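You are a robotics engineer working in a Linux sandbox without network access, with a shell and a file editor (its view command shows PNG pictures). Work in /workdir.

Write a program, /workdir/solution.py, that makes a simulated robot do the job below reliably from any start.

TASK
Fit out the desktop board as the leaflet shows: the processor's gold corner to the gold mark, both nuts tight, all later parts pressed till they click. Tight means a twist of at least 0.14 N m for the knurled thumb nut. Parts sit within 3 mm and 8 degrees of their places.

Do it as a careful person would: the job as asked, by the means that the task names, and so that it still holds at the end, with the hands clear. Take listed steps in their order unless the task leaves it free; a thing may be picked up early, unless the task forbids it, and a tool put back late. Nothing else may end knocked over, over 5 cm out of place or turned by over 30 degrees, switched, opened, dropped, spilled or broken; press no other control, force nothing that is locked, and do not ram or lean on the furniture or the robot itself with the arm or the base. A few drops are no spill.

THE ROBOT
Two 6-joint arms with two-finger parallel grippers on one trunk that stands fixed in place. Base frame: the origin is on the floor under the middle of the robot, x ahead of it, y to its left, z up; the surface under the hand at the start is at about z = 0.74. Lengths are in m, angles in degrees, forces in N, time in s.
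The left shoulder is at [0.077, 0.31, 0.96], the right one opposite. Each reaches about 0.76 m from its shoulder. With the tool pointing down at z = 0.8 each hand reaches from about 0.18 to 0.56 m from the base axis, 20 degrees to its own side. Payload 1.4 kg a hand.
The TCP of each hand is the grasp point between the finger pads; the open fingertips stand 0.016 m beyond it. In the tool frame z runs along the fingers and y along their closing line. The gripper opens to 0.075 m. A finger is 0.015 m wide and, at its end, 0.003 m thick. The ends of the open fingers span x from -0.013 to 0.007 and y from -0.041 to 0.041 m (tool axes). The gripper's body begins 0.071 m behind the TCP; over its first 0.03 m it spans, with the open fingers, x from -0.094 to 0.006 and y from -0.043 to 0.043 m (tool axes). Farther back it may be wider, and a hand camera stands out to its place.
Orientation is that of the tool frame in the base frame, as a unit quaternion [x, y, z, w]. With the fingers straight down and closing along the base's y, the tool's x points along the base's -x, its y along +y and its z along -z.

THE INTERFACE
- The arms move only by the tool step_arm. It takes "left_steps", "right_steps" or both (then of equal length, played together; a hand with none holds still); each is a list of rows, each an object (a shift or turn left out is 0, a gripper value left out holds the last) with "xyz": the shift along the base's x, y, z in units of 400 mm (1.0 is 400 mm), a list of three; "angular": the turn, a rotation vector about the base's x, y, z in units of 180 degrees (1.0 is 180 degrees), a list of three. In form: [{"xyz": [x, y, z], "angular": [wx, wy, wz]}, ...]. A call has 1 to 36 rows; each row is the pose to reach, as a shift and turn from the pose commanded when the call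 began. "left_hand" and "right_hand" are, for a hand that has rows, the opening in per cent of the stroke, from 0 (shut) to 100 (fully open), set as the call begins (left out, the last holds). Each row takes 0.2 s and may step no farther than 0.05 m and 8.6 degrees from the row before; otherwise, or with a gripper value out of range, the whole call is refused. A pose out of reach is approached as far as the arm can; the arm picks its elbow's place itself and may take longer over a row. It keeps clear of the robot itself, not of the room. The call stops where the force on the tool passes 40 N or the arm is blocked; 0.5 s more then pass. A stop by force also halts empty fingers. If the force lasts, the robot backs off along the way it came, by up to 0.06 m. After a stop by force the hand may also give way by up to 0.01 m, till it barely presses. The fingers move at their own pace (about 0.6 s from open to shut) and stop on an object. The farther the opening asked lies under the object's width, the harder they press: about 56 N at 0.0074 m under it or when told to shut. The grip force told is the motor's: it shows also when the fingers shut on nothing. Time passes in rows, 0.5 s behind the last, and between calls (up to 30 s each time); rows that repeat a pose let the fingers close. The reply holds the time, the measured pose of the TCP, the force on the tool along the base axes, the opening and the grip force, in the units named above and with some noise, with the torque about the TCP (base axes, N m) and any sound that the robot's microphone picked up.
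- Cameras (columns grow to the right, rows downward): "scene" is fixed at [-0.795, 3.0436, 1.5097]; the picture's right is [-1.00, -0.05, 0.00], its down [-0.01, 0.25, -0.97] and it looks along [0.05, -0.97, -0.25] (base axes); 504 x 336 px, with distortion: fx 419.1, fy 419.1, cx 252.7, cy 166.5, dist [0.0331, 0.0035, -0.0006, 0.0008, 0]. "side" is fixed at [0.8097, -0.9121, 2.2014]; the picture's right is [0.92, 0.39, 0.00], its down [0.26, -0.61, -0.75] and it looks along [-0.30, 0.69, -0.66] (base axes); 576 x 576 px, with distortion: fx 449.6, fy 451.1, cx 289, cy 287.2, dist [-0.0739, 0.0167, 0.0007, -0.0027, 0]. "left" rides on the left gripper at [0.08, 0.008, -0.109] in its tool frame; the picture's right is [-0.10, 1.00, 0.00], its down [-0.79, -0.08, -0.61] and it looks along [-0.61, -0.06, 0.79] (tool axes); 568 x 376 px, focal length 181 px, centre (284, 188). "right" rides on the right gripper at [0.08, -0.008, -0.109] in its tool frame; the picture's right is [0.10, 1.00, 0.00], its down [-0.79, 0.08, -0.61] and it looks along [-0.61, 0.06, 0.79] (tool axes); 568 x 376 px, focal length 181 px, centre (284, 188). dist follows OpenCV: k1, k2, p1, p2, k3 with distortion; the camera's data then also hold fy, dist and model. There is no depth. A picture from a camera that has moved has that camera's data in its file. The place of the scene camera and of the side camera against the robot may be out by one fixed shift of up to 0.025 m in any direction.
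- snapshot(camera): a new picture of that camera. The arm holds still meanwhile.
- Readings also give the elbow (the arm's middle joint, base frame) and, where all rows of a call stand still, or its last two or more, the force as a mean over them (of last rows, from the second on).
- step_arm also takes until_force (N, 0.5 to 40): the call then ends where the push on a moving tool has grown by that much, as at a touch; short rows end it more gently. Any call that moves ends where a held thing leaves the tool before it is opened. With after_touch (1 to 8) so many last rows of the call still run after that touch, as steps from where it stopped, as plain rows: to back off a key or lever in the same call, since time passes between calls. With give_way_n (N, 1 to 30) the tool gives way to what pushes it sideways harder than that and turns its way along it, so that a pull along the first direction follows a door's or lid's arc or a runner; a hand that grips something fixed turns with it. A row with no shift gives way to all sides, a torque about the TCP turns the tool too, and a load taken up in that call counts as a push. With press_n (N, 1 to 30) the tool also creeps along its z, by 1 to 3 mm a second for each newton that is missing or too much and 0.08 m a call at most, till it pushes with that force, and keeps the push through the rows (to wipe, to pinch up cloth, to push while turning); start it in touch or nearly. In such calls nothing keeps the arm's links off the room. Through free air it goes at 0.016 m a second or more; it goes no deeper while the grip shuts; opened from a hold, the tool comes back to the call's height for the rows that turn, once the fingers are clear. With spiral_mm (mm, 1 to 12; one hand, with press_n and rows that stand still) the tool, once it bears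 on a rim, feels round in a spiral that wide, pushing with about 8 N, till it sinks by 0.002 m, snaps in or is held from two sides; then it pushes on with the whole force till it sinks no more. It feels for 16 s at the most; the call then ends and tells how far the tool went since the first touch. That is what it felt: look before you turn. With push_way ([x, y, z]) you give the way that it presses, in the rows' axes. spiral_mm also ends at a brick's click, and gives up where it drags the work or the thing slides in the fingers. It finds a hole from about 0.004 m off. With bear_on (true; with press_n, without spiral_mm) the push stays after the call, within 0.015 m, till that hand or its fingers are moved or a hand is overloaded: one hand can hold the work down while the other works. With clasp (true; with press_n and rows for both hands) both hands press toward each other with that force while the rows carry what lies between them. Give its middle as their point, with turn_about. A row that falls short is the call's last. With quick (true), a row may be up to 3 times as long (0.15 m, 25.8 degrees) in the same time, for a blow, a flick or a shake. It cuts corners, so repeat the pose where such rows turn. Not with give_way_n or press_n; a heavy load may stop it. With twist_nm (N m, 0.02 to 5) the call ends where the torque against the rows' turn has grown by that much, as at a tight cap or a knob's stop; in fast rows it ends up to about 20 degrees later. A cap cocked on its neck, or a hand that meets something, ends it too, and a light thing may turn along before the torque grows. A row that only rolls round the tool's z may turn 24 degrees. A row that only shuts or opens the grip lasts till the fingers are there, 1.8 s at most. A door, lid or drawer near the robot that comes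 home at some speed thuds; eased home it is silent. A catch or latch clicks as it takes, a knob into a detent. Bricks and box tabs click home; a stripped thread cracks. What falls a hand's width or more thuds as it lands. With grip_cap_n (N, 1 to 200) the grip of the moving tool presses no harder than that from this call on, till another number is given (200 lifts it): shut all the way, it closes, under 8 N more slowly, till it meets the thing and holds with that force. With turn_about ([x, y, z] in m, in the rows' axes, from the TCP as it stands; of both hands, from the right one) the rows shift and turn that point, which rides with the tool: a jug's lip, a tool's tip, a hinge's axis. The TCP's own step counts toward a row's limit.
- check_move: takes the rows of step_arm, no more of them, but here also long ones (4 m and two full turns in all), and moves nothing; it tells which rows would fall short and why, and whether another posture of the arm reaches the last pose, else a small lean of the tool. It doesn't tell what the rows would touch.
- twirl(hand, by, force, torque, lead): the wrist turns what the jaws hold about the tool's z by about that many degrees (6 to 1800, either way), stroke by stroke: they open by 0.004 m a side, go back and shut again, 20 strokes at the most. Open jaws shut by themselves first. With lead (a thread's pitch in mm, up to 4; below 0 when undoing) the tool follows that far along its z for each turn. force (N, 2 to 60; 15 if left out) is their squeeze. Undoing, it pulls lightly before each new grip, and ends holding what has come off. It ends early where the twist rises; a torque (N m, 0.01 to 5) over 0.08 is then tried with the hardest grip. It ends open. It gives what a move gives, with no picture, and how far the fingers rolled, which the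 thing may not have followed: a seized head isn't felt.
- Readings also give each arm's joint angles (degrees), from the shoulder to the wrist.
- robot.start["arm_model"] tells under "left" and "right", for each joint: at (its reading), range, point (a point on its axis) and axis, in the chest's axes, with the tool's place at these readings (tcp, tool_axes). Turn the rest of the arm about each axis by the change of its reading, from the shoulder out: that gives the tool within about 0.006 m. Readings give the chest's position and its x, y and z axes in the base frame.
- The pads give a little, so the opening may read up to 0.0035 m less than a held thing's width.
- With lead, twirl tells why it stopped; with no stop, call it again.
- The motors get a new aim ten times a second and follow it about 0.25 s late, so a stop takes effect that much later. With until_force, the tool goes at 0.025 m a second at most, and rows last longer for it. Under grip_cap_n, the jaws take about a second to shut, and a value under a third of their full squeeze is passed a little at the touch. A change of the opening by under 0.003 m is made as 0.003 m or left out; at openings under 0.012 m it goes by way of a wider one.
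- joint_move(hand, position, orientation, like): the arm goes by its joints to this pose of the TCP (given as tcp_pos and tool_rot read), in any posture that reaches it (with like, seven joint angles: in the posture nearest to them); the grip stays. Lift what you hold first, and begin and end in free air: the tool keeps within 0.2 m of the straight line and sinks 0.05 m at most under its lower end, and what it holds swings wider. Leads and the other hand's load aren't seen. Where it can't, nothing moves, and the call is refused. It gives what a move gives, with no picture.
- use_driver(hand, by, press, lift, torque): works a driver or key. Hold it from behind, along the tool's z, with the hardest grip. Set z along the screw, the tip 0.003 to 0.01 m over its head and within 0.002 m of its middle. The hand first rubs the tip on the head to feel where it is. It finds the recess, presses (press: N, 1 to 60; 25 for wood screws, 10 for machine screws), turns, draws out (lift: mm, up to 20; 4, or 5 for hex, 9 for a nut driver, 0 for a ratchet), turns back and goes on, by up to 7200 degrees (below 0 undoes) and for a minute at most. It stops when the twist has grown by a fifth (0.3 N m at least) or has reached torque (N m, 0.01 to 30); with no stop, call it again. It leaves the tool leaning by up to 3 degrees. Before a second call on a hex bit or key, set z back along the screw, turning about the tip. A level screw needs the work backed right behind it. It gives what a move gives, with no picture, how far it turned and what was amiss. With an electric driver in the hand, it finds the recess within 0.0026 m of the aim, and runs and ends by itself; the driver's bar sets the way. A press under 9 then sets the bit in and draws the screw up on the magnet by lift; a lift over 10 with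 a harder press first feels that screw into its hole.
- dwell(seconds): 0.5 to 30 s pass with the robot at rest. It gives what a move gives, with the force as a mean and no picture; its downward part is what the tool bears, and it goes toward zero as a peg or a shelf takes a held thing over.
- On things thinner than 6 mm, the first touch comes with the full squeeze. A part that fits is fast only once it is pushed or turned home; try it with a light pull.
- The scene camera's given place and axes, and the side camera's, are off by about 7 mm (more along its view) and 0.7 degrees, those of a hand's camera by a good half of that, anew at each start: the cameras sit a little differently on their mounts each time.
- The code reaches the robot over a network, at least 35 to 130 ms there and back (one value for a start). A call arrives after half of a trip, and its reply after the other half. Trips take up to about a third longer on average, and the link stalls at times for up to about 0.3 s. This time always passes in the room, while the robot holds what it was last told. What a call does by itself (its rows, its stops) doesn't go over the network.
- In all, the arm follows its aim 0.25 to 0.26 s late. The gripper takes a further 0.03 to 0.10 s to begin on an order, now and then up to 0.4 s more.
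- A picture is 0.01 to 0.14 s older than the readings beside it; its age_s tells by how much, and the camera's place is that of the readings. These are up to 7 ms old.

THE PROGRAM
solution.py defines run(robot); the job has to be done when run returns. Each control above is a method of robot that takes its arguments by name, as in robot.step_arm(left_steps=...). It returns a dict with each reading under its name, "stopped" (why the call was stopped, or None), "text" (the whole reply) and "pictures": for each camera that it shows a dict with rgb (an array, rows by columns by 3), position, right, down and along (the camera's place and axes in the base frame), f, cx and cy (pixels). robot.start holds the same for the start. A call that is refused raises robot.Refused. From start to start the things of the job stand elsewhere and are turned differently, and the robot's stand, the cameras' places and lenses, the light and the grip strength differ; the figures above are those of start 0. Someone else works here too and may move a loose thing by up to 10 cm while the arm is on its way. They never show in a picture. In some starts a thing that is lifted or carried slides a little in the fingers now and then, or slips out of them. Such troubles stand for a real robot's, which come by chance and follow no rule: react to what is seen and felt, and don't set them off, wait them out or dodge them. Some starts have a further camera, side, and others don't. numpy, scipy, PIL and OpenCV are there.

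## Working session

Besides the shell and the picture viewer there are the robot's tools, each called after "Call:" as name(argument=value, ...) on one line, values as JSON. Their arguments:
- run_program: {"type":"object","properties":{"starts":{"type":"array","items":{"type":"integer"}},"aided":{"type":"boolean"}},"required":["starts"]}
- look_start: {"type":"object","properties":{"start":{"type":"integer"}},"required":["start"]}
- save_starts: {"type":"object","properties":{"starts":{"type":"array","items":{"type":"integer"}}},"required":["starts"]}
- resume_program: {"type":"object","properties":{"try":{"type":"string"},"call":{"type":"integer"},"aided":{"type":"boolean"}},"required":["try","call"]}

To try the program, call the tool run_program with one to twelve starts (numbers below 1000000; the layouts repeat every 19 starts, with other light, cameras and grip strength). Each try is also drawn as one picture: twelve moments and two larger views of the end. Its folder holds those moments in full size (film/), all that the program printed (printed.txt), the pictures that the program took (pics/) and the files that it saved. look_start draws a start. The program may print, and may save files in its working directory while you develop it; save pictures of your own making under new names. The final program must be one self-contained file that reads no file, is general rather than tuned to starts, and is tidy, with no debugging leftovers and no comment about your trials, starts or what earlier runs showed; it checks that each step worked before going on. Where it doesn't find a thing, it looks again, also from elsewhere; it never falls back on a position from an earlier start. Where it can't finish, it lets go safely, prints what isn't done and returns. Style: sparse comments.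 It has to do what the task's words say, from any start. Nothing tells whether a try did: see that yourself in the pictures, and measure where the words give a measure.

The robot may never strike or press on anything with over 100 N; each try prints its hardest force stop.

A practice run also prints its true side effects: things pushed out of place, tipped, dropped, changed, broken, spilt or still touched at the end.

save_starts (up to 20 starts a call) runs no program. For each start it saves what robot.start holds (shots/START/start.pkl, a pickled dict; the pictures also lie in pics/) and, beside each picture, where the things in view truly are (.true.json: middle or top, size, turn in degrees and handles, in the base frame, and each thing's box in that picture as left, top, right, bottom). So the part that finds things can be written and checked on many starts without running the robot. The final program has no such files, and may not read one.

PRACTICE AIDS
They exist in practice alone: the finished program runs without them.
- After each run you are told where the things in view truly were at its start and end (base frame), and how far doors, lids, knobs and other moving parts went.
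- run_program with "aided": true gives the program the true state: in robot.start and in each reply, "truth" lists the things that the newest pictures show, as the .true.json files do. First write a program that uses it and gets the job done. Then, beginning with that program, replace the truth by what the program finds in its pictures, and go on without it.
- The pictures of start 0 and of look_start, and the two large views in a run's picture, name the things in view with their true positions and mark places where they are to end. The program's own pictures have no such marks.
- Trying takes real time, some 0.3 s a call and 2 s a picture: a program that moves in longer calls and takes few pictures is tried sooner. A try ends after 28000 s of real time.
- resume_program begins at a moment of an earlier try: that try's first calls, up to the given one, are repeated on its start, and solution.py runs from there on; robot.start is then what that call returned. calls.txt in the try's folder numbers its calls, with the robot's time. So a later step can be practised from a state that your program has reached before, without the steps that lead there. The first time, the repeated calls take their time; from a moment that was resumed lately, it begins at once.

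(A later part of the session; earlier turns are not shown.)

```bash
cd /workdir; cat src/a_geom.py src/b_render.py src/c_models.py
```

```text
"""Fits out the desktop board with two arms, guided by the two hand cameras."""
import itertools
import re

import cv2
import numpy as np
from scipy.spatial.transform import Rotation

MM = 1e-3
DEG = np.pi / 180
SIDE = {'left': 1, 'right': -1}
OTHER = {'left': 'right', 'right': 'left'}
X, Y, Z = np.eye(3)


# ---------------------------------------------------------------- geometry

def turn(axis, angle):
    """Rotation matrices about a coordinate axis, for one angle or an array of them."""
    c, s = np.cos(angle), np.sin(angle)
    R = np.zeros(np.shape(angle) + (3, 3))
    i, j = (axis + 1) % 3, (axis + 2) % 3
    R[..., axis, axis], R[..., i, i], R[..., j, j], R[..., j, i], R[..., i, j] = 1, c, c, s, -s
    return R


def rx(angle):
    return turn(0, angle)


def ry(angle):
    return turn(1, angle)


def rz(angle):
    return turn(2, angle)


def pose(R=np.eye(3), p=(0, 0, 0)):
    T = np.zeros(np.broadcast_shapes(np.shape(R)[:-2], np.shape(p)[:-1]) + (4, 4))
    T[..., :3, :3], T[..., :3, 3], T[..., 3, 3] = R, p, 1
    return T


def inv(T):
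    R = np.swapaxes(T[..., :3, :3], -1, -2)
    return pose(R, -(R @ T[..., :3, 3:])[..., 0])


def apply(T, points):
    return points @ np.swapaxes(T[..., :3, :3], -1, -2) + T[..., None, :3, 3].reshape(
        T.shape[:-2] + (1,) * (np.ndim(points) > 1) + (3,))


def rotvec(R):
    return Rotation.from_matrix(R).as_rotvec()


def rotmat(w):
    return Rotation.from_rotvec(w).as_matrix()


def moved(T, step):
    """T shifted by step[:3] and turned by step[3:] about its own origin, in the outer axes."""
    return pose(rotmat(step[3:]) @ T[:3, :3], T[:3, 3] + step[:3])


def shifted(T, shift):
    return pose(T[..., :3, :3], T[..., :3, 3] + shift)


def difference(A, B):
    """The step for which moved(B, step) is A."""
    return np.r_[A[:3, 3] - B[:3, 3], rotvec(A[:3, :3] @ B[:3, :3].T)]


def norm(v):
    return np.linalg.norm(v, axis=-1)


def spread(shift, angle):
    """A diagonal pose covariance from standard deviations in mm and degrees."""
    return np.diag(np.r_[np.ones(3) * shift * MM, np.ones(3) * angle * DEG] ** 2)


# ---------------------------------------------------------------- arm kinematics

TOOL = np.array([[0., 0, 1], [0, 1, 0], [-1, 0, 0]])
AXES = (2, 1, 1, 1, 2, 0)
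LINKS = np.array([(0.02, 0, 0), (0, 0, 0.264), (0.245, 0, 0.06), (0.074, 0, 0), (0, 0, 0), (0.1663, 0, -0.044)])
LOW = np.array([-140, -88, -76.2, -88, -88, -118]) * DEG
HIGH = np.array([140, 118, 85, 88, 88, 118]) * DEG


def shoulder(side):
    return np.array([0.06, 0.3 * SIDE[side], 0.96])


def chain(side, q):
    """Tool pose, joint origins and joint axes, for one set of joint angles or an array of them."""
    p, R, origins, axes = shoulder(side) + 0 * q[..., :3], np.eye(3), [], []
    for j in range(6):
        R = R @ turn(AXES[j], q[..., j])
        origins.append(p)
        axes.append(R[..., AXES[j]])
        p = p + R @ LINKS[j]
    return pose(R @ TOOL, p), np.stack(origins, -2), np.stack(axes, -2)


def fk(side, q):
    return chain(side, q)[0]


def jacobian(side, q, point=None):
    T, origins, axes = chain(side, q)
    return np.vstack([np.cross(axes, (T[:3, 3] if point is None else point) - origins).T, axes.T])


def ik(side, T):
    """Joint angles and their least distance from a limit, which is negative out of reach."""
    R = T[..., :3, :3] @ TOOL.T
    w = T[..., :3, 3] - R @ LINKS[5] - shoulder(side)
    base = np.arctan2(w[..., 1], w[..., 0])
    R = rz(-base) @ R
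    pitch = np.arctan2(-R[..., 2, 0], R[..., 0, 0])
    x = np.hypot(w[..., 0], w[..., 1]) - LINKS[0, 0] - LINKS[3, 0] * np.cos(pitch)
    z = w[..., 2] + LINKS[3, 0] * np.sin(pitch)
    a, b = norm(LINKS[1]), norm(LINKS[2])
    cosine = (x * x + z * z - a * a - b * b) / (2 * a * b)
    bend = np.arccos(np.clip(cosine, -1, 1))
    upper = np.arctan2(x, z) - np.arctan2(b * np.sin(bend), a + b * np.cos(bend))
    elbow = bend - np.arctan2(LINKS[2, 0], LINKS[2, 2])
    q = np.stack([base, upper, elbow, pitch - upper - elbow, np.arcsin(np.clip(R[..., 1, 0], -1, 1)),
                  np.arctan2(-R[..., 1, 2], R[..., 1, 1])], -1)
    room = np.minimum(q - LOW, HIGH - q)
    room[..., 2] = np.minimum(0.4 * bend + np.minimum(1 - cosine, 0), HIGH[2] - elbow)
    return q, room.min(-1)


def pointing(yaw=0.0, tilt=0.0, roll=0.0):
    """Tool axes: fingers down, leaned by tilt toward the heading yaw, and rolled."""
    return rz(yaw) @ ry(-tilt) @ np.diag([-1., 1, -1]) @ rz(roll)


def weight_torque(side, q):
    T, origins, axes = chain(side, q)
    centres = np.array([origins[1:3].mean(0), origins[2:4].mean(0), 0.3 * origins[3] + 0.7 * origins[4],
                        apply(T, np.array([-0.044, 0, -0.15])), apply(T, np.array([-0.035, 0, -0.09]))])
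    weights = -9.81 * np.array([1.4, 1.0, 0.45, 0.4, 0.65])[:, None] * Z
    return np.array([axes[j] @ np.cross(centres - origins[j], weights)[max(0, j - 1):].sum(0) for j in range(6)])


# ---------------------------------------------------------------- solids and their pictures

WIDTH, HEIGHT, FOCAL = 568, 376, 181.0
CENTRE = np.array([283.5, 187.5])


class Solid:
    """A convex body within planes. One that isn't hard is only a mark on another."""

    def __init__(self, normals, offsets, corners, colour, hard=True):
        self.normals, self.offsets, self.corners, self.colour, self.hard = normals, offsets, corners, colour, hard


def prism(outline, axis, extent, colour, hard=True):
    """A polygon drawn out along an axis. Here and below lengths are given in mm."""
    outline = np.array(outline, float) * MM
    i, j = (axis + 1) % 3, (axis + 2) % 3
    edges = np.roll(outline, -1, 0) - outline
    out = np.c_[edges[:, 1], -edges[:, 0]] / norm(edges)[:, None]
    out *= np.sign(out[0] @ (outline[0] - outline.mean(0)))
    low, high = sorted(np.array(span(extent)) * MM)
    normals, corners = np.zeros((len(out) + 2, 3)), np.zeros((2 * len(out), 3))
    normals[:-2, [i, j]], normals[-2:, axis] = out, (-1, 1)
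    corners[:, [i, j]], corners[:, axis] = np.tile(outline, (2, 1)), np.repeat([low, high], len(out))
    return Solid(normals, np.r_[(out * outline).sum(1), -low, high], corners, colour, hard)


def taper(first, last, colour, hard=True):
    """The body between two level rectangles, each given as x bounds, y bounds and z."""
    corners = np.array([[(x, y, z) for x, y in ((a, c), (b, c), (b, d), (a, d))] for (a, b), (c, d), z in (first, last)]) * MM
    normals = np.vstack([np.cross(np.roll(corners[0], -1, 0) - corners[0], corners[1] - corners[0]), Z, Z])
    points = np.vstack([corners[0], corners[:, 0]])
    normals *= (np.sign(((points - corners.mean((0, 1))) * normals).sum(1)) / norm(normals))[:, None]
    return Solid(normals, (normals * points).sum(1), corners.reshape(8, 3), colour, hard)


def span(extent):
    return (-extent / 2, extent / 2) if np.isscalar(extent) else tuple(extent)


def box(x, y, z, colour, at=(0, 0), hard=True):
    """Each extent is a pair of bounds, or one size about the middle."""
    (x0, x1), (y0, y1) = np.add(span(x), at[0]), np.add(span(y), at[1])
    return prism([(x0, y0), (x1, y0), (x1, y1), (x0, y1)], 2, z, colour, hard)


def disc(at, diameter, extent, colour, axis=2, hard=True, sides=12):
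    angles = (np.arange(sides) + 0.5) * 2 * np.pi / sides
    outline = np.add(at, 1.015 * diameter / 2 * np.c_[np.cos(angles), np.sin(angles)])
    return prism(outline, axis, extent, colour, hard)


class Model:
    def __init__(self, solids):
        self.solids = solids
        self.normals = np.vstack([s.normals for s in solids])
        self.offsets = np.concatenate([s.offsets for s in solids])
        self.colours = np.vstack([np.tile(s.colour, (len(s.offsets), 1)) for s in solids]).astype(np.float32)
        self.ends = np.cumsum([0] + [len(s.offsets) for s in solids])
        self.bounds = np.array([(s.corners.min(0), s.corners.max(0)) for s in solids])
        self.boxes = np.array([list(itertools.product(*b.T)) for b in self.bounds])
        self.low, self.high = self.bounds[:, 0].min(0), self.bounds[:, 1].max(0)
        self.middle = (self.low + self.high) / 2
        self.corners = np.vstack([s.corners for s in solids])


def project(camera, points):
    local = (points - camera[:3, 3]) @ camera[:3, :3]
    return local[..., :2] / np.maximum(local[..., 2:], 0.004) * FOCAL + CENTRE


def rays(camera, pixels):
    return np.concatenate([(pixels - CENTRE) / FOCAL, np.ones_like(pixels[..., :1])], -1) @ camera[:3, :3].T


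def window(camera, points, margin):
    pixels = project(camera, points)
    low = np.clip(pixels.min(0) - margin, 0, (WIDTH, HEIGHT)).astype(int)
    high = np.clip(pixels.max(0) + margin + 1, 0, (WIDTH, HEIGHT)).astype(int)
    return (*low, *high)


def shade(normals):
    return 0.66 + 0.34 * normals[:, 2:]


def render(things, camera, frame, zoom=2):
    """Face colours, and the face, inverse depth and thing at each subpixel. things: (model, pose) pairs."""
    u0, v0, u1, v1 = frame
    size = np.array([u1 - u0, v1 - v0]) * zoom
    us, vs = [((start + (np.arange(n) + 0.5) / zoom - 0.5 - c) / FOCAL).astype(np.float32)
              for start, n, c in zip((u0, v0), size, CENTRE)]
    near = np.zeros(size[::-1], np.float32)
    face = np.zeros(size[::-1], np.int32)
    colours, owners = [np.zeros((1, 3))], [-1]
    for index, (model, T) in enumerate(things):
        M = inv(camera) @ T
        normals = model.normals @ M[:3, :3].T
        offsets = model.offsets + normals @ M[:3, 3]
        planes = (normals / np.where(abs(offsets) < 1e-7, 1e-7, offsets)[:, None]).astype(np.float32)
        corners = model.boxes @ M[:3, :3].T + M[:3, 3]
        pixels = (project(np.eye(4), corners) - (u0, v0) + 0.5) * zoom
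        lows, highs = np.clip(pixels.min(1), 0, size).astype(int), np.clip(pixels.max(1) + 1, 0, size).astype(int)
        for k in np.flatnonzero((highs > lows).all(1) & (corners[..., 2].max(1) > 0.004)):
            (a, b), (c, d) = lows[k], highs[k]
            ids = np.arange(model.ends[k], model.ends[k + 1])
            front = offsets[ids] <= -1e-7
            if not front.any():
                continue
            P = planes[ids, :, None, None]
            w = (P[:, 0] * us[a:c] + P[:, 2]) + P[:, 1] * vs[b:d, None]
            entry = w[front].min(0)
            hit = (entry > w[~front].max(0)) & (entry > near[b:d, a:c])
            np.copyto(near[b:d, a:c], entry, where=hit)
            for n in np.flatnonzero(front):
                np.copyto(face[b:d, a:c], ids[n] + len(owners), where=hit & (w[n] == entry))
        colours.append(model.colours * shade(model.normals @ T[:3, :3].T))
        owners += [index] * len(offsets)
    return np.vstack(colours).astype(np.float32), face, near, np.array(owners)[face]


def shrink(image, zoom):
    return cv2.resize(image.astype(np.float32), (image.shape[1] // zoom, image.shape[0] // zoom),
                      interpolation=cv2.INTER_AREA)


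def blur(image, sigma):
    return cv2.GaussianBlur(image, (0, 0), sigma)


# ---------------------------------------------------------------- the board and its parts

WHITE, BLACK, SLIT = (185, 185, 178), (52, 52, 54), (40, 40, 40)
SILVER, STEEL, GREY = (165, 168, 170), (135, 138, 142), (100, 102, 110)
GOLD, RED, GREEN = (190, 150, 60), (175, 52, 48), (50, 120, 70)
BLUE, MAT, PINK, WOOD = (48, 76, 130), (58, 105, 142), (195, 155, 168), (180, 150, 100)
TABLE_Z, BOARD_Z = 0.74, 0.754
SOCKET = (-48, -15)
STUDS = ((-48, 43), (-48, -73))


def rim(at, inner, wall, height, colour, gap=0):
    x, y = np.divide(inner, 2)
    solids = [box(2 * (x + wall), (s * y, s * (y + wall)), height, colour, at) for s in (1, -1)]
    runs = [(gap / 2, y), (-y, -gap / 2)] if gap else [(-y, y)]
    return solids + [box((s * x, s * (x + wall)), run, height, colour, at) for s in (1, -1) for run in runs]


def tray(at, inner, wall, floor, height, colour, gap=0):
    return rim(at, inner, wall, (0, height), colour, gap) + [box(*inner, (0, floor), colour, at)]


def slot(at, outer, height, colour, wall=2.3):
    return [box(*outer, (0, height), colour, at),
            box(*np.subtract(outer, 2 * wall), (0, height + 0.03), np.multiply(colour, 0.3), at, False)]


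def board_solids():
    solids = [box(244, 244, (-1.6, 0), BLUE), box(255, 255, (-14, -8.7), BLACK), box(23, 299, (-14, -10.5), BLACK)]
    solids += [disc((0, y), 9, (-11, -7.2), WHITE) for y in (-139.7, 139.7)]
    solids += [disc((x, y), 6, (0, 1.5), SILVER, hard=False) for x in (-116, 116) for y in (-116, 116)]
    solids += tray(SOCKET, (40.5, 40.5), 3, 3, 5.7, WHITE, 20) + tray((62, 38), (36.6, 36.6), 1.9, 1.5, 4, BLACK, 20)
    solids += tray((14, -20), (22.6, 80.7), 1.9, 2, 9, BLACK, 34) + [box(22, (22.3, 27.5), (0, 5.5), WHITE, (14, 0))]
    solids += tray((104, 102), (12.8, 12.8), 2, 1, 4.3, WHITE)
    for y in (18, -48):
        solids += tray((-109, y), (14.6, 56.6), 1.8, 1, 3.5, BLACK, 26)
    for at, length in (((58, -14), 27.4), ((54, -70), 31.4), ((62, 98), 19.4), ((104, 66), 19.4), ((108, -50), 89.4)):
        solids += slot(at, (7.4, length), 6.2, WHITE, 1.8)
    solids += slot((18, 50), (8.1, 24.3), 8.5, BLACK, 2)
    for y, colour in ((106, WHITE), (96, BLACK), (86, WHITE), (76, BLACK)):
        solids += slot((-42, y), (138.2, 7.5), 6, colour, 2.4)
        solids += [box(5, 7.5, (0, 10.6), colour, (-42 + x, y)) for x in (-71.6, 71.6)]
    for at in STUDS:
        solids += [disc(at, 9, (0, 13.8), STEEL), disc(at, 5, (13.8, 31.5), SILVER)]
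    for x, length, height in ((-16, 24, 27.6), (-46, 22, 15.6), (-72, 18, 29.6), (-96, 18, 25.6)):
        solids.append(box(length, 22, (0, height), SILVER, (x, -111)))
    for k in range(10):
        at = (-93.5, 38 - 13 * k)
        solids += [disc(at, 6.1, (0, 6.8), SILVER, sides=8), disc(at, 4.2, (0, 6.85), (160, 70, 75), 2, False, 8)]
    return solids + [prism([(-85, 28.5), (-85, 16), (-72.5, 16)], 2, (0, 0.05), GOLD, False)]


BOARD = Model(board_solids())


def processor():
    return [box(40, 40, (0, 3), (40, 90, 55)), box(36.8, 36.8, (3, 7), (160, 163, 165)),
            prism([(-17, 17), (-5, 17), (-17, 5)], 2, (3, 7.03), GOLD, False)]


def socket_frame():
    return [box((s * 23.5, s * 37), 58, (0, 8), RED) for s in (1, -1)] + [
        box(47, (s * 23.5, s * 29), (0, 8), RED) for s in (1, -1)]


def cooler():
    solids = [box(12.7, 116, (4, 7), GREY), box(58, 58, (7.6, 30), STEEL), box(38, 38, (0, 7.6), (120, 70, 40))]
    for y in (-58, 58):
        solids += [disc((0, y), 16, (4, 7), GREY), disc((0, y), 5.6, (4, 7.03), (40, 60, 80), hard=False)]
    return solids + rim((0, 0), (58.4, 58.4), 1.8, (27, 33.5), (80, 82, 90), 30)


def nut():
    return [disc((0, 0), 13.5, (0, 6.8), BLACK), disc((0, 0), 19.6, (6.8, 24), BLACK, sides=16),
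            disc((0, 0), 4.6, (0, 24.03), (15, 15, 15), hard=False)]


def fan():
    return [box(58, 58, (0, 14.7), BLACK), disc((0, 0), 55, (0, 14.72), (38, 38, 38), 2, False, 20),
            disc((0, 0), 18, (0, 14.8), (200, 110, 50), 2, False, 16)] + [
        disc((x, y), 4, (0, 15), SILVER, 2, False, 8) for x in (-24.5, 24.5) for y in (-24.5, 24.5)]


def square_sink():
    places = np.linspace(-16.4, 16.4, 7)
    return [box(36, 36, (0, 4), np.multiply(GOLD, 0.5))] + [
        box(3.2, 3.2, (4, 15), np.multiply(GOLD, 0.8), (x, y)) for x in places for y in places]


def long_sink():
    return [box(14, 56, (0, 9.7), GREY)] + [box(14, 1.1, (9.7, 24), GREY, (0, y)) for y in np.linspace(-27.45, 27.45, 14)]


def cell():
    return [disc((0, 10), 20, 3.2, SILVER, axis=0, sides=20)]


def drive():
    return [box(22, 80, (0, 2), (40, 90, 55)), box(21, (35, 40), (0, 2.05), GOLD, hard=False),
            box(18.3, (-36.4, 32.2), (2, 3.5), (190, 190, 190)), box((5.4, 9.15), (-36.4, 32.2), (2, 3.53), (40, 80, 150), hard=False)]


def drive_sink():
    return [box(22, 80, (0, 11), (30, 55, 110))]


def memory():
    return [box(133, 7, (4.4, 34), RED), box((31, 62), 7.4, (29, 34.2), (200, 200, 200), hard=False),
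            box((-66, 8), 2, (0, 4.4), GOLD), box((10, 66), 2, (0, 4.4), GOLD)]


def module(width, length, top, tongue, colour):
    return [box(width, length, (5, top), colour), box(2.2, tongue, (0, 5), GOLD)]


def wireless():
    return module(9, 30, 32, 22, SILVER) + [disc((0, y), 4, (32, 35), GOLD, sides=8) for y in (-8, 8)]


def start_button():
    return module(12.5, 20, 20, 14, (210, 170, 30)) + [disc((0, 0), 11, (20, 22), BLACK)]


def security():
    return module(8, 18, 24, 14, (110, 70, 150))


def buzzer():
    return [disc((0, 0), 12, (0, 16), BLACK, sides=16), disc((0, 0), 2.5, (0, 16.1), SILVER, 2, False, 8)]


def network_card():
    return [box(2, (-38, 26), (5, 52), GREEN), box(2, (-13, -6), (0, 5), GOLD), box(2, (-4, 13), (0, 5), GOLD),
            box((-15, 1), (-40, -38), (7, 54), SILVER)]


def video_card():
    solids = [box(2, (-72, 73), (5, 68), (25, 30, 28)), box((-16, -1), (-68, 72), (9, 65), BLACK),
              box((-16, 1), (-73.2, -72), (6, 70), SILVER), box((-12, -4), (-55, 60), (10, 65.1), (60, 170, 80), hard=False)]
    return solids + [disc((y, 37), 14, (-16.3, -2), (60, 150, 80), 0, False) for y in (-32, 35)]


FINGER = ((14.6, -7, 0.05, 2.7), (-12.2, -30.5, 0.85, 7.5), (-54, -67.6, 3.5, 24.7), (-62, -75, 3.8, 25))


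def fingers(opening):
    """Both fingers in the tool frame, from sections that give z, the back's x, and the inner and outer y."""
    sections = [[((back, 5.5), s * (opening / MM / 2 + np.array([inner, outer])), z) for z, back, inner, outer in FINGER]
                for s in (1, -1)]
    return Model([taper(a, b, BLACK) for finger in sections for a, b in zip(finger, finger[1:])])


def palm(opening):
    """The gripper's body and the fingers' sliders."""
    return Model([box((-94, 6), 88, (-101, -71), BLACK), box((-80, 6), opening / MM + 52, (-76, -60), BLACK),
                  box((-70, 14), 76, (-90, -76), BLACK), disc((-44, 0), 76, (-166, -100), BLACK)])
```

```bash
cd /workdir; cat src/d_track.py src/e_calib.py src/f_arm.py src/z_dev.py
```

```text
# ---------------------------------------------------------------- fitting a model to pictures

class View:
    """One picture of a hand camera with the state of its arm."""

    def __init__(self, side, rgb, q, lag, opening):
        self.side, self.pixels, self.q, self.lag, self.opening = side, rgb, q, lag, opening
        self.camera = self.tool = None
        self.gain = np.ones(3, np.float32)
        self.blocked = np.zeros((HEIGHT, WIDTH), np.uint8)

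    def crop(self, frame):
        return self.pixels[frame[1]:frame[3], frame[0]:frame[2]].astype(np.float32) / self.gain


def sample(image, points):
    flat = points.reshape(len(points), -1, 2).astype(np.float32)
    values = cv2.remap(image, flat[..., 0], flat[..., 1], cv2.INTER_LINEAR, borderMode=cv2.BORDER_REPLICATE)
    return values.reshape(points.shape[:-1] + image.shape[2:])


def surroundings(real, cover, scale=1.0):
    """The picture with the covered pixels filled in from around them."""
    known = cv2.erode((cover < 0.01).astype(np.float32), np.ones((2 * int(scale + 1) + 1,) * 2))
    total, weight = 1e-6 * real.mean((0, 1)), 1e-6
    for sigma, share in ((2.5 * scale, 1), (8 * scale, 0.02)):
        total = total + share * blur(real * known[..., None], sigma)
        weight = weight + share * blur(known, sigma)[..., None]
    return total / weight


def tint(colours, face, zoom, behind, real, usable):
    """Draws the face colours toward those in the picture."""
    rows = face.ravel()
    fine = lambda image: cv2.resize(image, face.shape[::-1], interpolation=cv2.INTER_NEAREST)
    area = np.bincount(rows, fine(usable.astype(np.float32)).ravel(), len(colours))[:, None] / zoom ** 2
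    fitted = colours.copy()
    for _ in range(3):
        miss = (real - blur(shrink(fitted[face], zoom) + behind, 0.6)) * usable[..., None]
        sums = np.stack([np.bincount(rows, fine(miss[..., c].copy()).ravel(), len(colours)) for c in range(3)], 1)
        fitted[1:] += ((1.3 * sums / zoom ** 2 + 1.5 * (colours - fitted)) / (area + 3))[1:]
    return fitted


class Edges:
    """Points on the visible edges of a model, each with its likeliest offsets in the picture."""

    STEP, HALF = 0.5, 6

    def __init__(self, view, model, T, others, reach, scale=1.0, adapt=False, most=500):
        self.camera, self.count = view.camera, 0
        frame = window(view.camera, apply(T, model.corners), reach + 6 * scale)
        if min(frame[2] - frame[0], frame[3] - frame[1]) < 8:
            return
        zoom = 3 if (frame[2] - frame[0]) * (frame[3] - frame[1]) < 16000 else 2
        colours, face, near, owner = render([(model, T)] + others, view.camera, frame, zoom)
        real, cover = view.crop(frame), shrink(owner >= 0, zoom)
        behind = (1 - cover)[..., None] * surroundings(real, cover, scale)
        if adapt:
            colours = tint(colours, face, zoom, behind, real, view.blocked[frame[1]:frame[3], frame[0]:frame[2]] == 0)
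        expected = blur(shrink(colours[face], zoom) + behind, 0.8 * scale)
        real = blur(real, 0.8 * np.sqrt(scale ** 2 - 0.6))
        kernel = np.ones((2 * zoom + 1,) * 2)
        own, rest = [cv2.dilate(near * mask, kernel)[zoom // 2::zoom, zoom // 2::zoom] for mask in (owner == 0, owner > 0)]
        usable = (own > 0) & (rest < own * 1.002) & (view.blocked[frame[1]:frame[3], frame[0]:frame[2]] == 0)
        usable[:3], usable[-3:], usable[:, :3], usable[:, -3:] = False, False, False, False
        at, normals = self.strongest(expected, usable, scale, most)
        self.count = len(at)
        if self.count:
            self.pixels, self.normals, self.scale = at + frame[:2], normals, scale
            depth = 1 / own[at[:, 1].astype(int), at[:, 0].astype(int)]
            self.points = apply(inv(T), view.camera[:3, 3] + rays(view.camera, self.pixels) * depth[:, None])
            self.match(expected, real, at, reach)

    @staticmethod
    def strongest(image, usable, scale, most):
        gx, gy = [cv2.Scharr(image, cv2.CV_32F, *d) / 32 for d in ((1, 0), (0, 1))]
        xx, yy, xy = (gx * gx).sum(2), (gy * gy).sum(2), (gx * gy).sum(2)
        strength = np.sqrt(xx + yy) * scale / np.sqrt(image.mean(2) + 20)
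        v, u = np.nonzero(usable & (strength > 0.55))
        at = np.c_[u, v].astype(float)
        if not len(at):
            return at, at
        angle = 0.5 * np.arctan2(2 * xy[v, u], xx[v, u] - yy[v, u])
        normals = np.c_[np.cos(angle), np.sin(angle)]
        keep = np.flatnonzero((strength[v, u] >= sample(strength, at + normals)) &
                              (strength[v, u] >= sample(strength, at - normals)))
        keep = np.random.default_rng(0).permutation(keep)[:most]
        return at[keep], normals[keep]

    def match(self, expected, real, at, reach):
        step = self.STEP * self.scale
        n = int(np.ceil(reach / step)) + 1
        along = self.normals[:, ::-1] * (1, -1) * self.scale

        def profiles(image, half):
            line = at[:, None] + self.normals[:, None] * (np.arange(-half, half + 1) * step)[:, None]
            return sum(sample(image, line + k * along[:, None]) for k in (-1, 0, 1)) / 3

        weights = np.exp(-0.5 * (np.arange(-self.HALF, self.HALF + 1) / 3.2) ** 2).astype(np.float32)
        weights /= weights.sum()
        want = profiles(expected, self.HALF).transpose(0, 2, 1)
        seen = np.lib.stride_tricks.sliding_window_view(profiles(real, self.HALF + n), len(weights), 1)
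        want, seen = want - (want @ weights)[..., None], seen - (seen @ weights)[..., None]
        power = ((want ** 2) @ weights).sum(1)[:, None]
        score = np.einsum('nck,nsck->ns', want * weights, seen) / np.sqrt(
            power * (((seen ** 2) @ weights).sum(2) + 0.06 * power + 6))
        left, middle, right = score[:, :-2], score[:, 1:-1], score[:, 2:]
        peaks = np.where((middle >= left) & (middle > right), middle, 0)
        offsets = (np.arange(1 - n, n) + 0.5 * (right - left) / np.maximum(2 * middle - left - right, 1e-6)) * step
        best = np.argsort(-peaks, 1)[:, :3]
        self.offsets = np.take_along_axis(offsets, best, 1)
        self.quality = np.clip((np.take_along_axis(peaks, best, 1) - 0.4) / 0.5, 0, 1) ** 2

    def linearise(self, T):
        """Present offsets of the points, and their change with a step of the model."""
        world = apply(T, self.points)
        local = (world - self.camera[:3, 3]) @ self.camera[:3, :3]
        ray = local[:, :2] / local[:, 2:]
        slope = np.c_[self.normals, -(self.normals * ray).sum(1)] * FOCAL / local[:, 2:] @ self.camera[:3, :3].T
        offsets = ((ray * FOCAL + CENTRE - self.pixels) * self.normals).sum(1)
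        return offsets, np.c_[slope, np.cross(world - T[:3, 3], slope)]


class Fit:
    """The pose that best fits the edges, its covariance, and the share of edges that agree."""

    def __init__(self, model, prior, covariance, views, others=(), rounds=(1, 1), start=None, most=500):
        self.T, self.covariance = (prior if start is None else start), covariance
        self.information, self.share, self.count = np.zeros((6, 6)), 0.0, 0
        precision = np.linalg.inv(covariance)
        for k, scale in enumerate(rounds):
            reach = scale * (6 if k == 0 or scale > 1 else 3)
            sets = [Edges(v, model, self.T, list(others(v) if callable(others) else others), reach, scale,
                          scale == 1 and (k > 0 or len(rounds) == 1), most) for v in views]
            sets = [e for e in sets if e.count]
            if not sets:
                return
            self.solve(sets, prior, precision, scale, reach / 2)

    def solve(self, sets, prior, precision, scale, width):
        offsets, quality = np.vstack([e.offsets for e in sets]), np.vstack([e.quality for e in sets])
        for sigma in np.r_[np.geomspace(width, 0.45 * scale, 6), [0.45 * scale] * 2]:
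            now, J = [np.concatenate(a) for a in zip(*[e.linearise(self.T) for e in sets])]
            error = offsets - now[:, None]
            likely = quality * np.exp(-0.5 * (error / sigma) ** 2)
            likely /= likely.sum(1, keepdims=True) + 0.15
            weight = likely.sum(1)
            noise = (2.2 * sigma) ** 2
            self.information = (J.T * weight) @ J / noise
            self.covariance = np.linalg.inv(self.information + precision)
            pull = J.T @ (likely * error).sum(1) / noise + precision @ difference(prior, self.T)
            self.T = moved(self.T, self.covariance @ pull)
        self.share, self.count = weight.mean() * 1.15, weight.sum()


# ---------------------------------------------------------------- calibration of the arms

def carry(offset):
    """Maps a step about one point to the same motion about a point offset from it."""
    A = np.broadcast_to(np.eye(6), offset.shape[:-1] + (6, 6)).copy()
    A[..., :3, 3:] = np.cross(offset[..., None, :], np.eye(3))
    return A


class Calibration:
    """Joint errors, camera mounts and the board's pose, fitted to all sightings so far.

    A joint's error is an offset plus terms in its load, its backlash and its angle."""

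    JOINT_SD = DEG * np.array([[2.5] * 6, [0.01, 0.15, 0.4, 0.8, 0.5, 0.5], [0.1] * 6, [0.3] * 6, [0.15] * 6]).ravel()
    MOUNT_SD = np.r_[0.005, 0.005, 0.009, np.full(3, 0.6 * DEG)]
    BOARD_SD = np.r_[0.1, 0.1, 0.003, 0.3 * DEG, 0.3 * DEG, 8 * DEG]
    JITTER = DEG * np.array([0.06, 0.04, 0.04, 0.06, 0.06, 0.06])
    SIZE = len(JOINT_SD) + 6

    def __init__(self, mounts):
        self.nominal = dict(mounts, board=pose(p=(0.55, -0.05, BOARD_Z)))
        self.precision = np.diag(np.r_[np.tile(np.r_[self.JOINT_SD, self.MOUNT_SD], 2), self.BOARD_SD] ** -2)
        self.x = np.zeros(len(self.precision))
        self.covariance = np.linalg.inv(self.precision)
        self.sightings = {side: [] for side in SIDE}
        self.fingers = {side: [] for side in SIDE}

    def columns(self, side):
        start = self.SIZE * (side == 'right')
        return slice(start, start + self.SIZE - 6), slice(start + self.SIZE - 6, start + self.SIZE)

    @staticmethod
    def terms(side, q, lag):
        swing = q - (0, 0.7, 0, 0.3, 0, 0)
        return np.hstack([np.diag(t) for t in (np.ones(6), weight_torque(side, q), lag, np.sin(swing), 1 - np.cos(swing))])

    @property
    def board(self):
        return moved(self.nominal['board'], self.x[-6:])

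    def mount(self, side):
        return self.nominal[side] @ moved(np.eye(4), self.x[self.columns(side)[1]])

    def true_angles(self, side, q, lag=np.zeros(6)):
        return q + self.terms(side, q, lag) @ self.x[self.columns(side)[0]]

    def read_angles(self, side, q, lag=np.zeros(6)):
        read = q
        for _ in range(3):
            read = read + q - self.true_angles(side, read, lag)
        return read

    def camera_model(self, side, q, terms):
        """Cameras, and how the board's apparent pose depends on the unknowns and on the joints."""
        joints, mount = self.columns(side)
        tools, origins, axes = chain(side, q + terms @ self.x[joints])
        cameras, centre = tools @ self.mount(side), self.board[:3, 3]
        by_joint = np.concatenate([np.cross(axes, centre - origins), axes], 2).transpose(0, 2, 1)
        axes = np.zeros((len(q), 6, 6))
        axes[:, :3, :3] = axes[:, 3:, 3:] = cameras[:, :3, :3]
        J = np.zeros((len(q), 6, len(self.x)))
        J[..., joints], J[..., mount] = by_joint @ terms, carry(centre - cameras[:, :3, 3]) @ axes
        J[..., -6:] = -np.eye(6)
        return cameras, J, (by_joint * self.JITTER ** 2) @ by_joint.transpose(0, 2, 1)

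    def predict(self, view):
        """Places the view's camera, and tells how uncertain the board's pose is in it."""
        terms = self.terms(view.side, view.q, view.lag)
        cameras, J, jitter = self.camera_model(view.side, view.q[None], terms[None])
        view.camera, view.tool = cameras[0], cameras[0] @ inv(self.mount(view.side))
        return J[0] @ self.covariance @ J[0].T + jitter[0] + spread(0.2, 0.02)

    def add_board(self, view, fit):
        noise = np.linalg.inv(fit.information + np.linalg.inv(spread(30, 20))) + spread(0.15, 0.03)
        self.sightings[view.side].append((view.q, self.terms(view.side, view.q, view.lag), inv(view.camera) @ fit.T, noise))

    def add_fingers(self, side, seen, information):
        self.fingers[side].append((seen, information))

    def solve(self, rounds=2):
        for _ in range(rounds):
            H, g = self.precision.copy(), self.precision @ self.x
            for side in SIDE:
                if self.sightings[side]:
                    q, terms, seen, noise = [np.array(a) for a in zip(*self.sightings[side])]
                    cameras, J, jitter = self.camera_model(side, q, terms)
                    boards, board = cameras @ seen, self.board
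                    r = np.c_[boards[:, :3, 3] - board[:3, 3], rotvec(boards[:, :3, :3] @ board[:3, :3].T)]
                    W = np.linalg.inv(noise + jitter)
                    if len(r) > 5:
                        W /= 1 + np.einsum('ni,nij,nj->n', r, W, r)[:, None, None] / 20
                    H += np.einsum('nia,nib->ab', J, W @ J)
                    g += np.einsum('nia,nij,nj->a', J, W, r)
                mount, columns = self.mount(side), self.columns(side)[1]
                J = carry(-mount[:3, 3]) @ np.kron(np.eye(2), mount[:3, :3])
                for seen, W in self.fingers[side]:
                    H[columns, columns] += J.T @ W @ J
                    g[columns] += J.T @ W @ difference(mount @ seen, np.eye(4))
            self.covariance = np.linalg.inv(H)
            self.x = self.x - self.covariance @ g


def ground_map(view, z, corner, size, pitch):
    """The picture as seen from above on the level z, with x along the rows and y down the columns."""
    x, y = np.meshgrid(*[c + np.arange(n) * pitch for c, n in zip(corner, size)])
    points = np.stack([x, y, np.full_like(x, z)], -1)
    pixels = project(view.camera, points)
    seen = ((points - view.camera[:3, 3]) @ view.camera[:3, 2] > 0.01) & (pixels > 0).all(-1)
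    seen &= (pixels < (WIDTH - 1, HEIGHT - 1)).all(-1) & (sample(view.blocked, pixels) == 0)
    return sample(view.crop((0, 0, WIDTH, HEIGHT)), pixels), seen


def search_board(view):
    """Rough poses of the board in a picture, the likeliest first."""
    pitch, corner, half = 0.003, np.array([0.25, -0.42]), 50
    image, seen = ground_map(view, BOARD_Z, corner, (210, 250), pitch)
    image[~seen] = np.median(image[seen], 0)
    found = []
    for yaw, size in itertools.product(np.arange(-15, 16, 5) * DEG, (0.9, 1.0, 1.1)):
        above = pose(np.diag([1., -1, -1]), (0, 0, pitch * FOCAL / size))
        frame = (WIDTH // 2 - half, HEIGHT // 2 - half, WIDTH // 2 + half, HEIGHT // 2 + half)
        colours, face, _, _ = render([(BOARD, pose(rz(yaw)))], above, frame)
        colours[0] = MAT
        score = cv2.matchTemplate(blur(image, 1.2), blur(shrink(colours[face], 2)[::-1], 1.2), cv2.TM_CCOEFF_NORMED)
        _, best, _, at = cv2.minMaxLoc(score)
        centre, eye = np.r_[corner + (np.add(at, half) - 0.5) * pitch, BOARD_Z], view.camera[:3, 3]
        found.append((best, pose(rz(yaw), eye + (centre - eye) / size)))
    return [T for _, T in sorted(found, key=lambda f: -f[0])]


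# ---------------------------------------------------------------- driving the arms

def read_pose(reply, side):
    return pose(Rotation.from_quat(reply[side + '_tool_rot']).as_matrix(), reply[side + '_tcp_pos'])


def nominal_mount(side):
    s = SIDE[side]
    axes = [[-0.0976 * s, -0.78687, -0.60936], [0.99523, -0.0769 * s, -0.0601 * s], [0.00043 * s, -0.61231, 0.79062]]
    return pose(Rotation.from_matrix(axes).as_matrix(), (0.08, 0.008 * s, -0.109))


def read_angles(reply, side):
    """The joint readings, sharpened by the finer reading of the tool's position."""
    a, s = np.array(reply[side + '_joint angles']) * DEG, SIDE[side]
    q = np.array([-s * a[0], a[1], a[3] - np.pi / 2, a[4], s * (a[5] - np.pi / 2), -s * a[6]])
    J = jacobian(side, q)[:3]
    return q + J.T @ np.linalg.solve(J @ J.T + 0.01 * np.eye(3), reply[side + '_tcp_pos'] - fk(side, q)[:3, 3])


class Arm:
    """One arm in the terms of its own readings: what it was told, and where it has got to."""

    BACKLASH = 0.15 * DEG

    def __init__(self, robot, side):
        self.robot, self.side = robot, side
        self.q = self.aim = read_angles(robot.start, side)
        self.lag = np.zeros(6)
        self.take(robot.start)

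    def take(self, reply):
        q = read_angles(reply, self.side)
        change = q - self.q
        self.lag = np.where(abs(change) > 0.5 * DEG, np.clip((self.aim - q) / (0.3 * DEG), -1, 1),
                            np.clip(self.lag + change / self.BACKLASH, -1, 1))
        self.q, self.reply = q, reply
        self.opening, self.force = reply[self.side + '_grip_width'], np.array(reply[self.side + '_ft_force'])

    def ramp(self, start, goal, pace=1.0):
        """Joint angles from start to goal in steps that one row allows."""
        ends = fk(self.side, np.linspace(start, goal, 9))
        length = norm(np.diff(ends[:, :3, 3], axis=0)).max() / 0.042
        angle = norm(rotvec(ends[1:, :3, :3] @ ends[:-1, :3, :3].transpose(0, 2, 1))).max() / (7.5 * DEG)
        rows = max(1, int(np.ceil(8 * max(length, angle, abs(goal - start).max() / (8 * 9 * DEG)) / pace)))
        return list(np.linspace(start, goal, rows + 1)[1:])

    def play(self, path, opening=None, **options):
        for first in range(0, len(path), 36):
            part = np.array(path[first:first + 36])
            base = fk(self.side, self.aim)
            steps = [difference(T, base) for T in fk(self.side, part)]
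            call = {self.side + '_steps': [{'xyz': list(s[:3] / 0.4), 'angular': list(s[3:] / np.pi)} for s in steps]}
            if opening is not None:
                call[self.side + '_hand'] = float(np.clip(opening / 0.075 * 100, 0, 100))
            reply = self.robot.step_arm(**call, **options)
            self.aim = part[-1]
            self.take(reply)
        return reply

    def picture(self):
        shot = self.robot.snapshot(camera=self.side)['pictures'][self.side]
        return View(self.side, shot['rgb'], self.q, self.lag, self.opening)


import pickle, time, os
np.set_printoptions(precision=2, suppress=True, linewidth=170)
LOG = []
class Spy:
    def __init__(s, robot, n=0): s._r, s.start, s.Refused, s.n = robot, robot.start, robot.Refused, n
    def __getattr__(s, name):
        def call(**kw):
            s.n += 1
            r = getattr(s._r, name)(**kw)
            LOG.append((s.n, name, {k: v for k, v in kw.items() if 'steps' not in k}, {k: v for k, v in r.items() if k != 'pictures'}))
            return r
        return call
    def __reduce__(s): return (int, (s.n,))
def extra(r):
    return ' | '.join(l for l in r['text'].split('\n') if not re.match(r'(t:|chest|(left|right)[_ ](tcp_pos|tool_rot|ft_|grip_w|finger_f|joint|elbow|mean))', l))
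def plain(o): return {k: v for k, v in o.__dict__.items()}
import sys,types
def _register():
    m=sys.modules['sol']=types.ModuleType('sol');m.__dict__.update(globals())
    for c in list(globals().values()):
        if isinstance(c,type) and c.__module__==__name__: c.__module__='sol'
        if isinstance(c,types.FunctionType) and c.__module__==__name__: c.__module__='sol'
def dump(o,name): _register();pickle.dump(o,open(name,'wb'))
def undump(name): _register();return pickle.load(open(name,'rb'))
def mmdeg(d): return np.r_[d[:3]*1e3,d[3:]/DEG]
```

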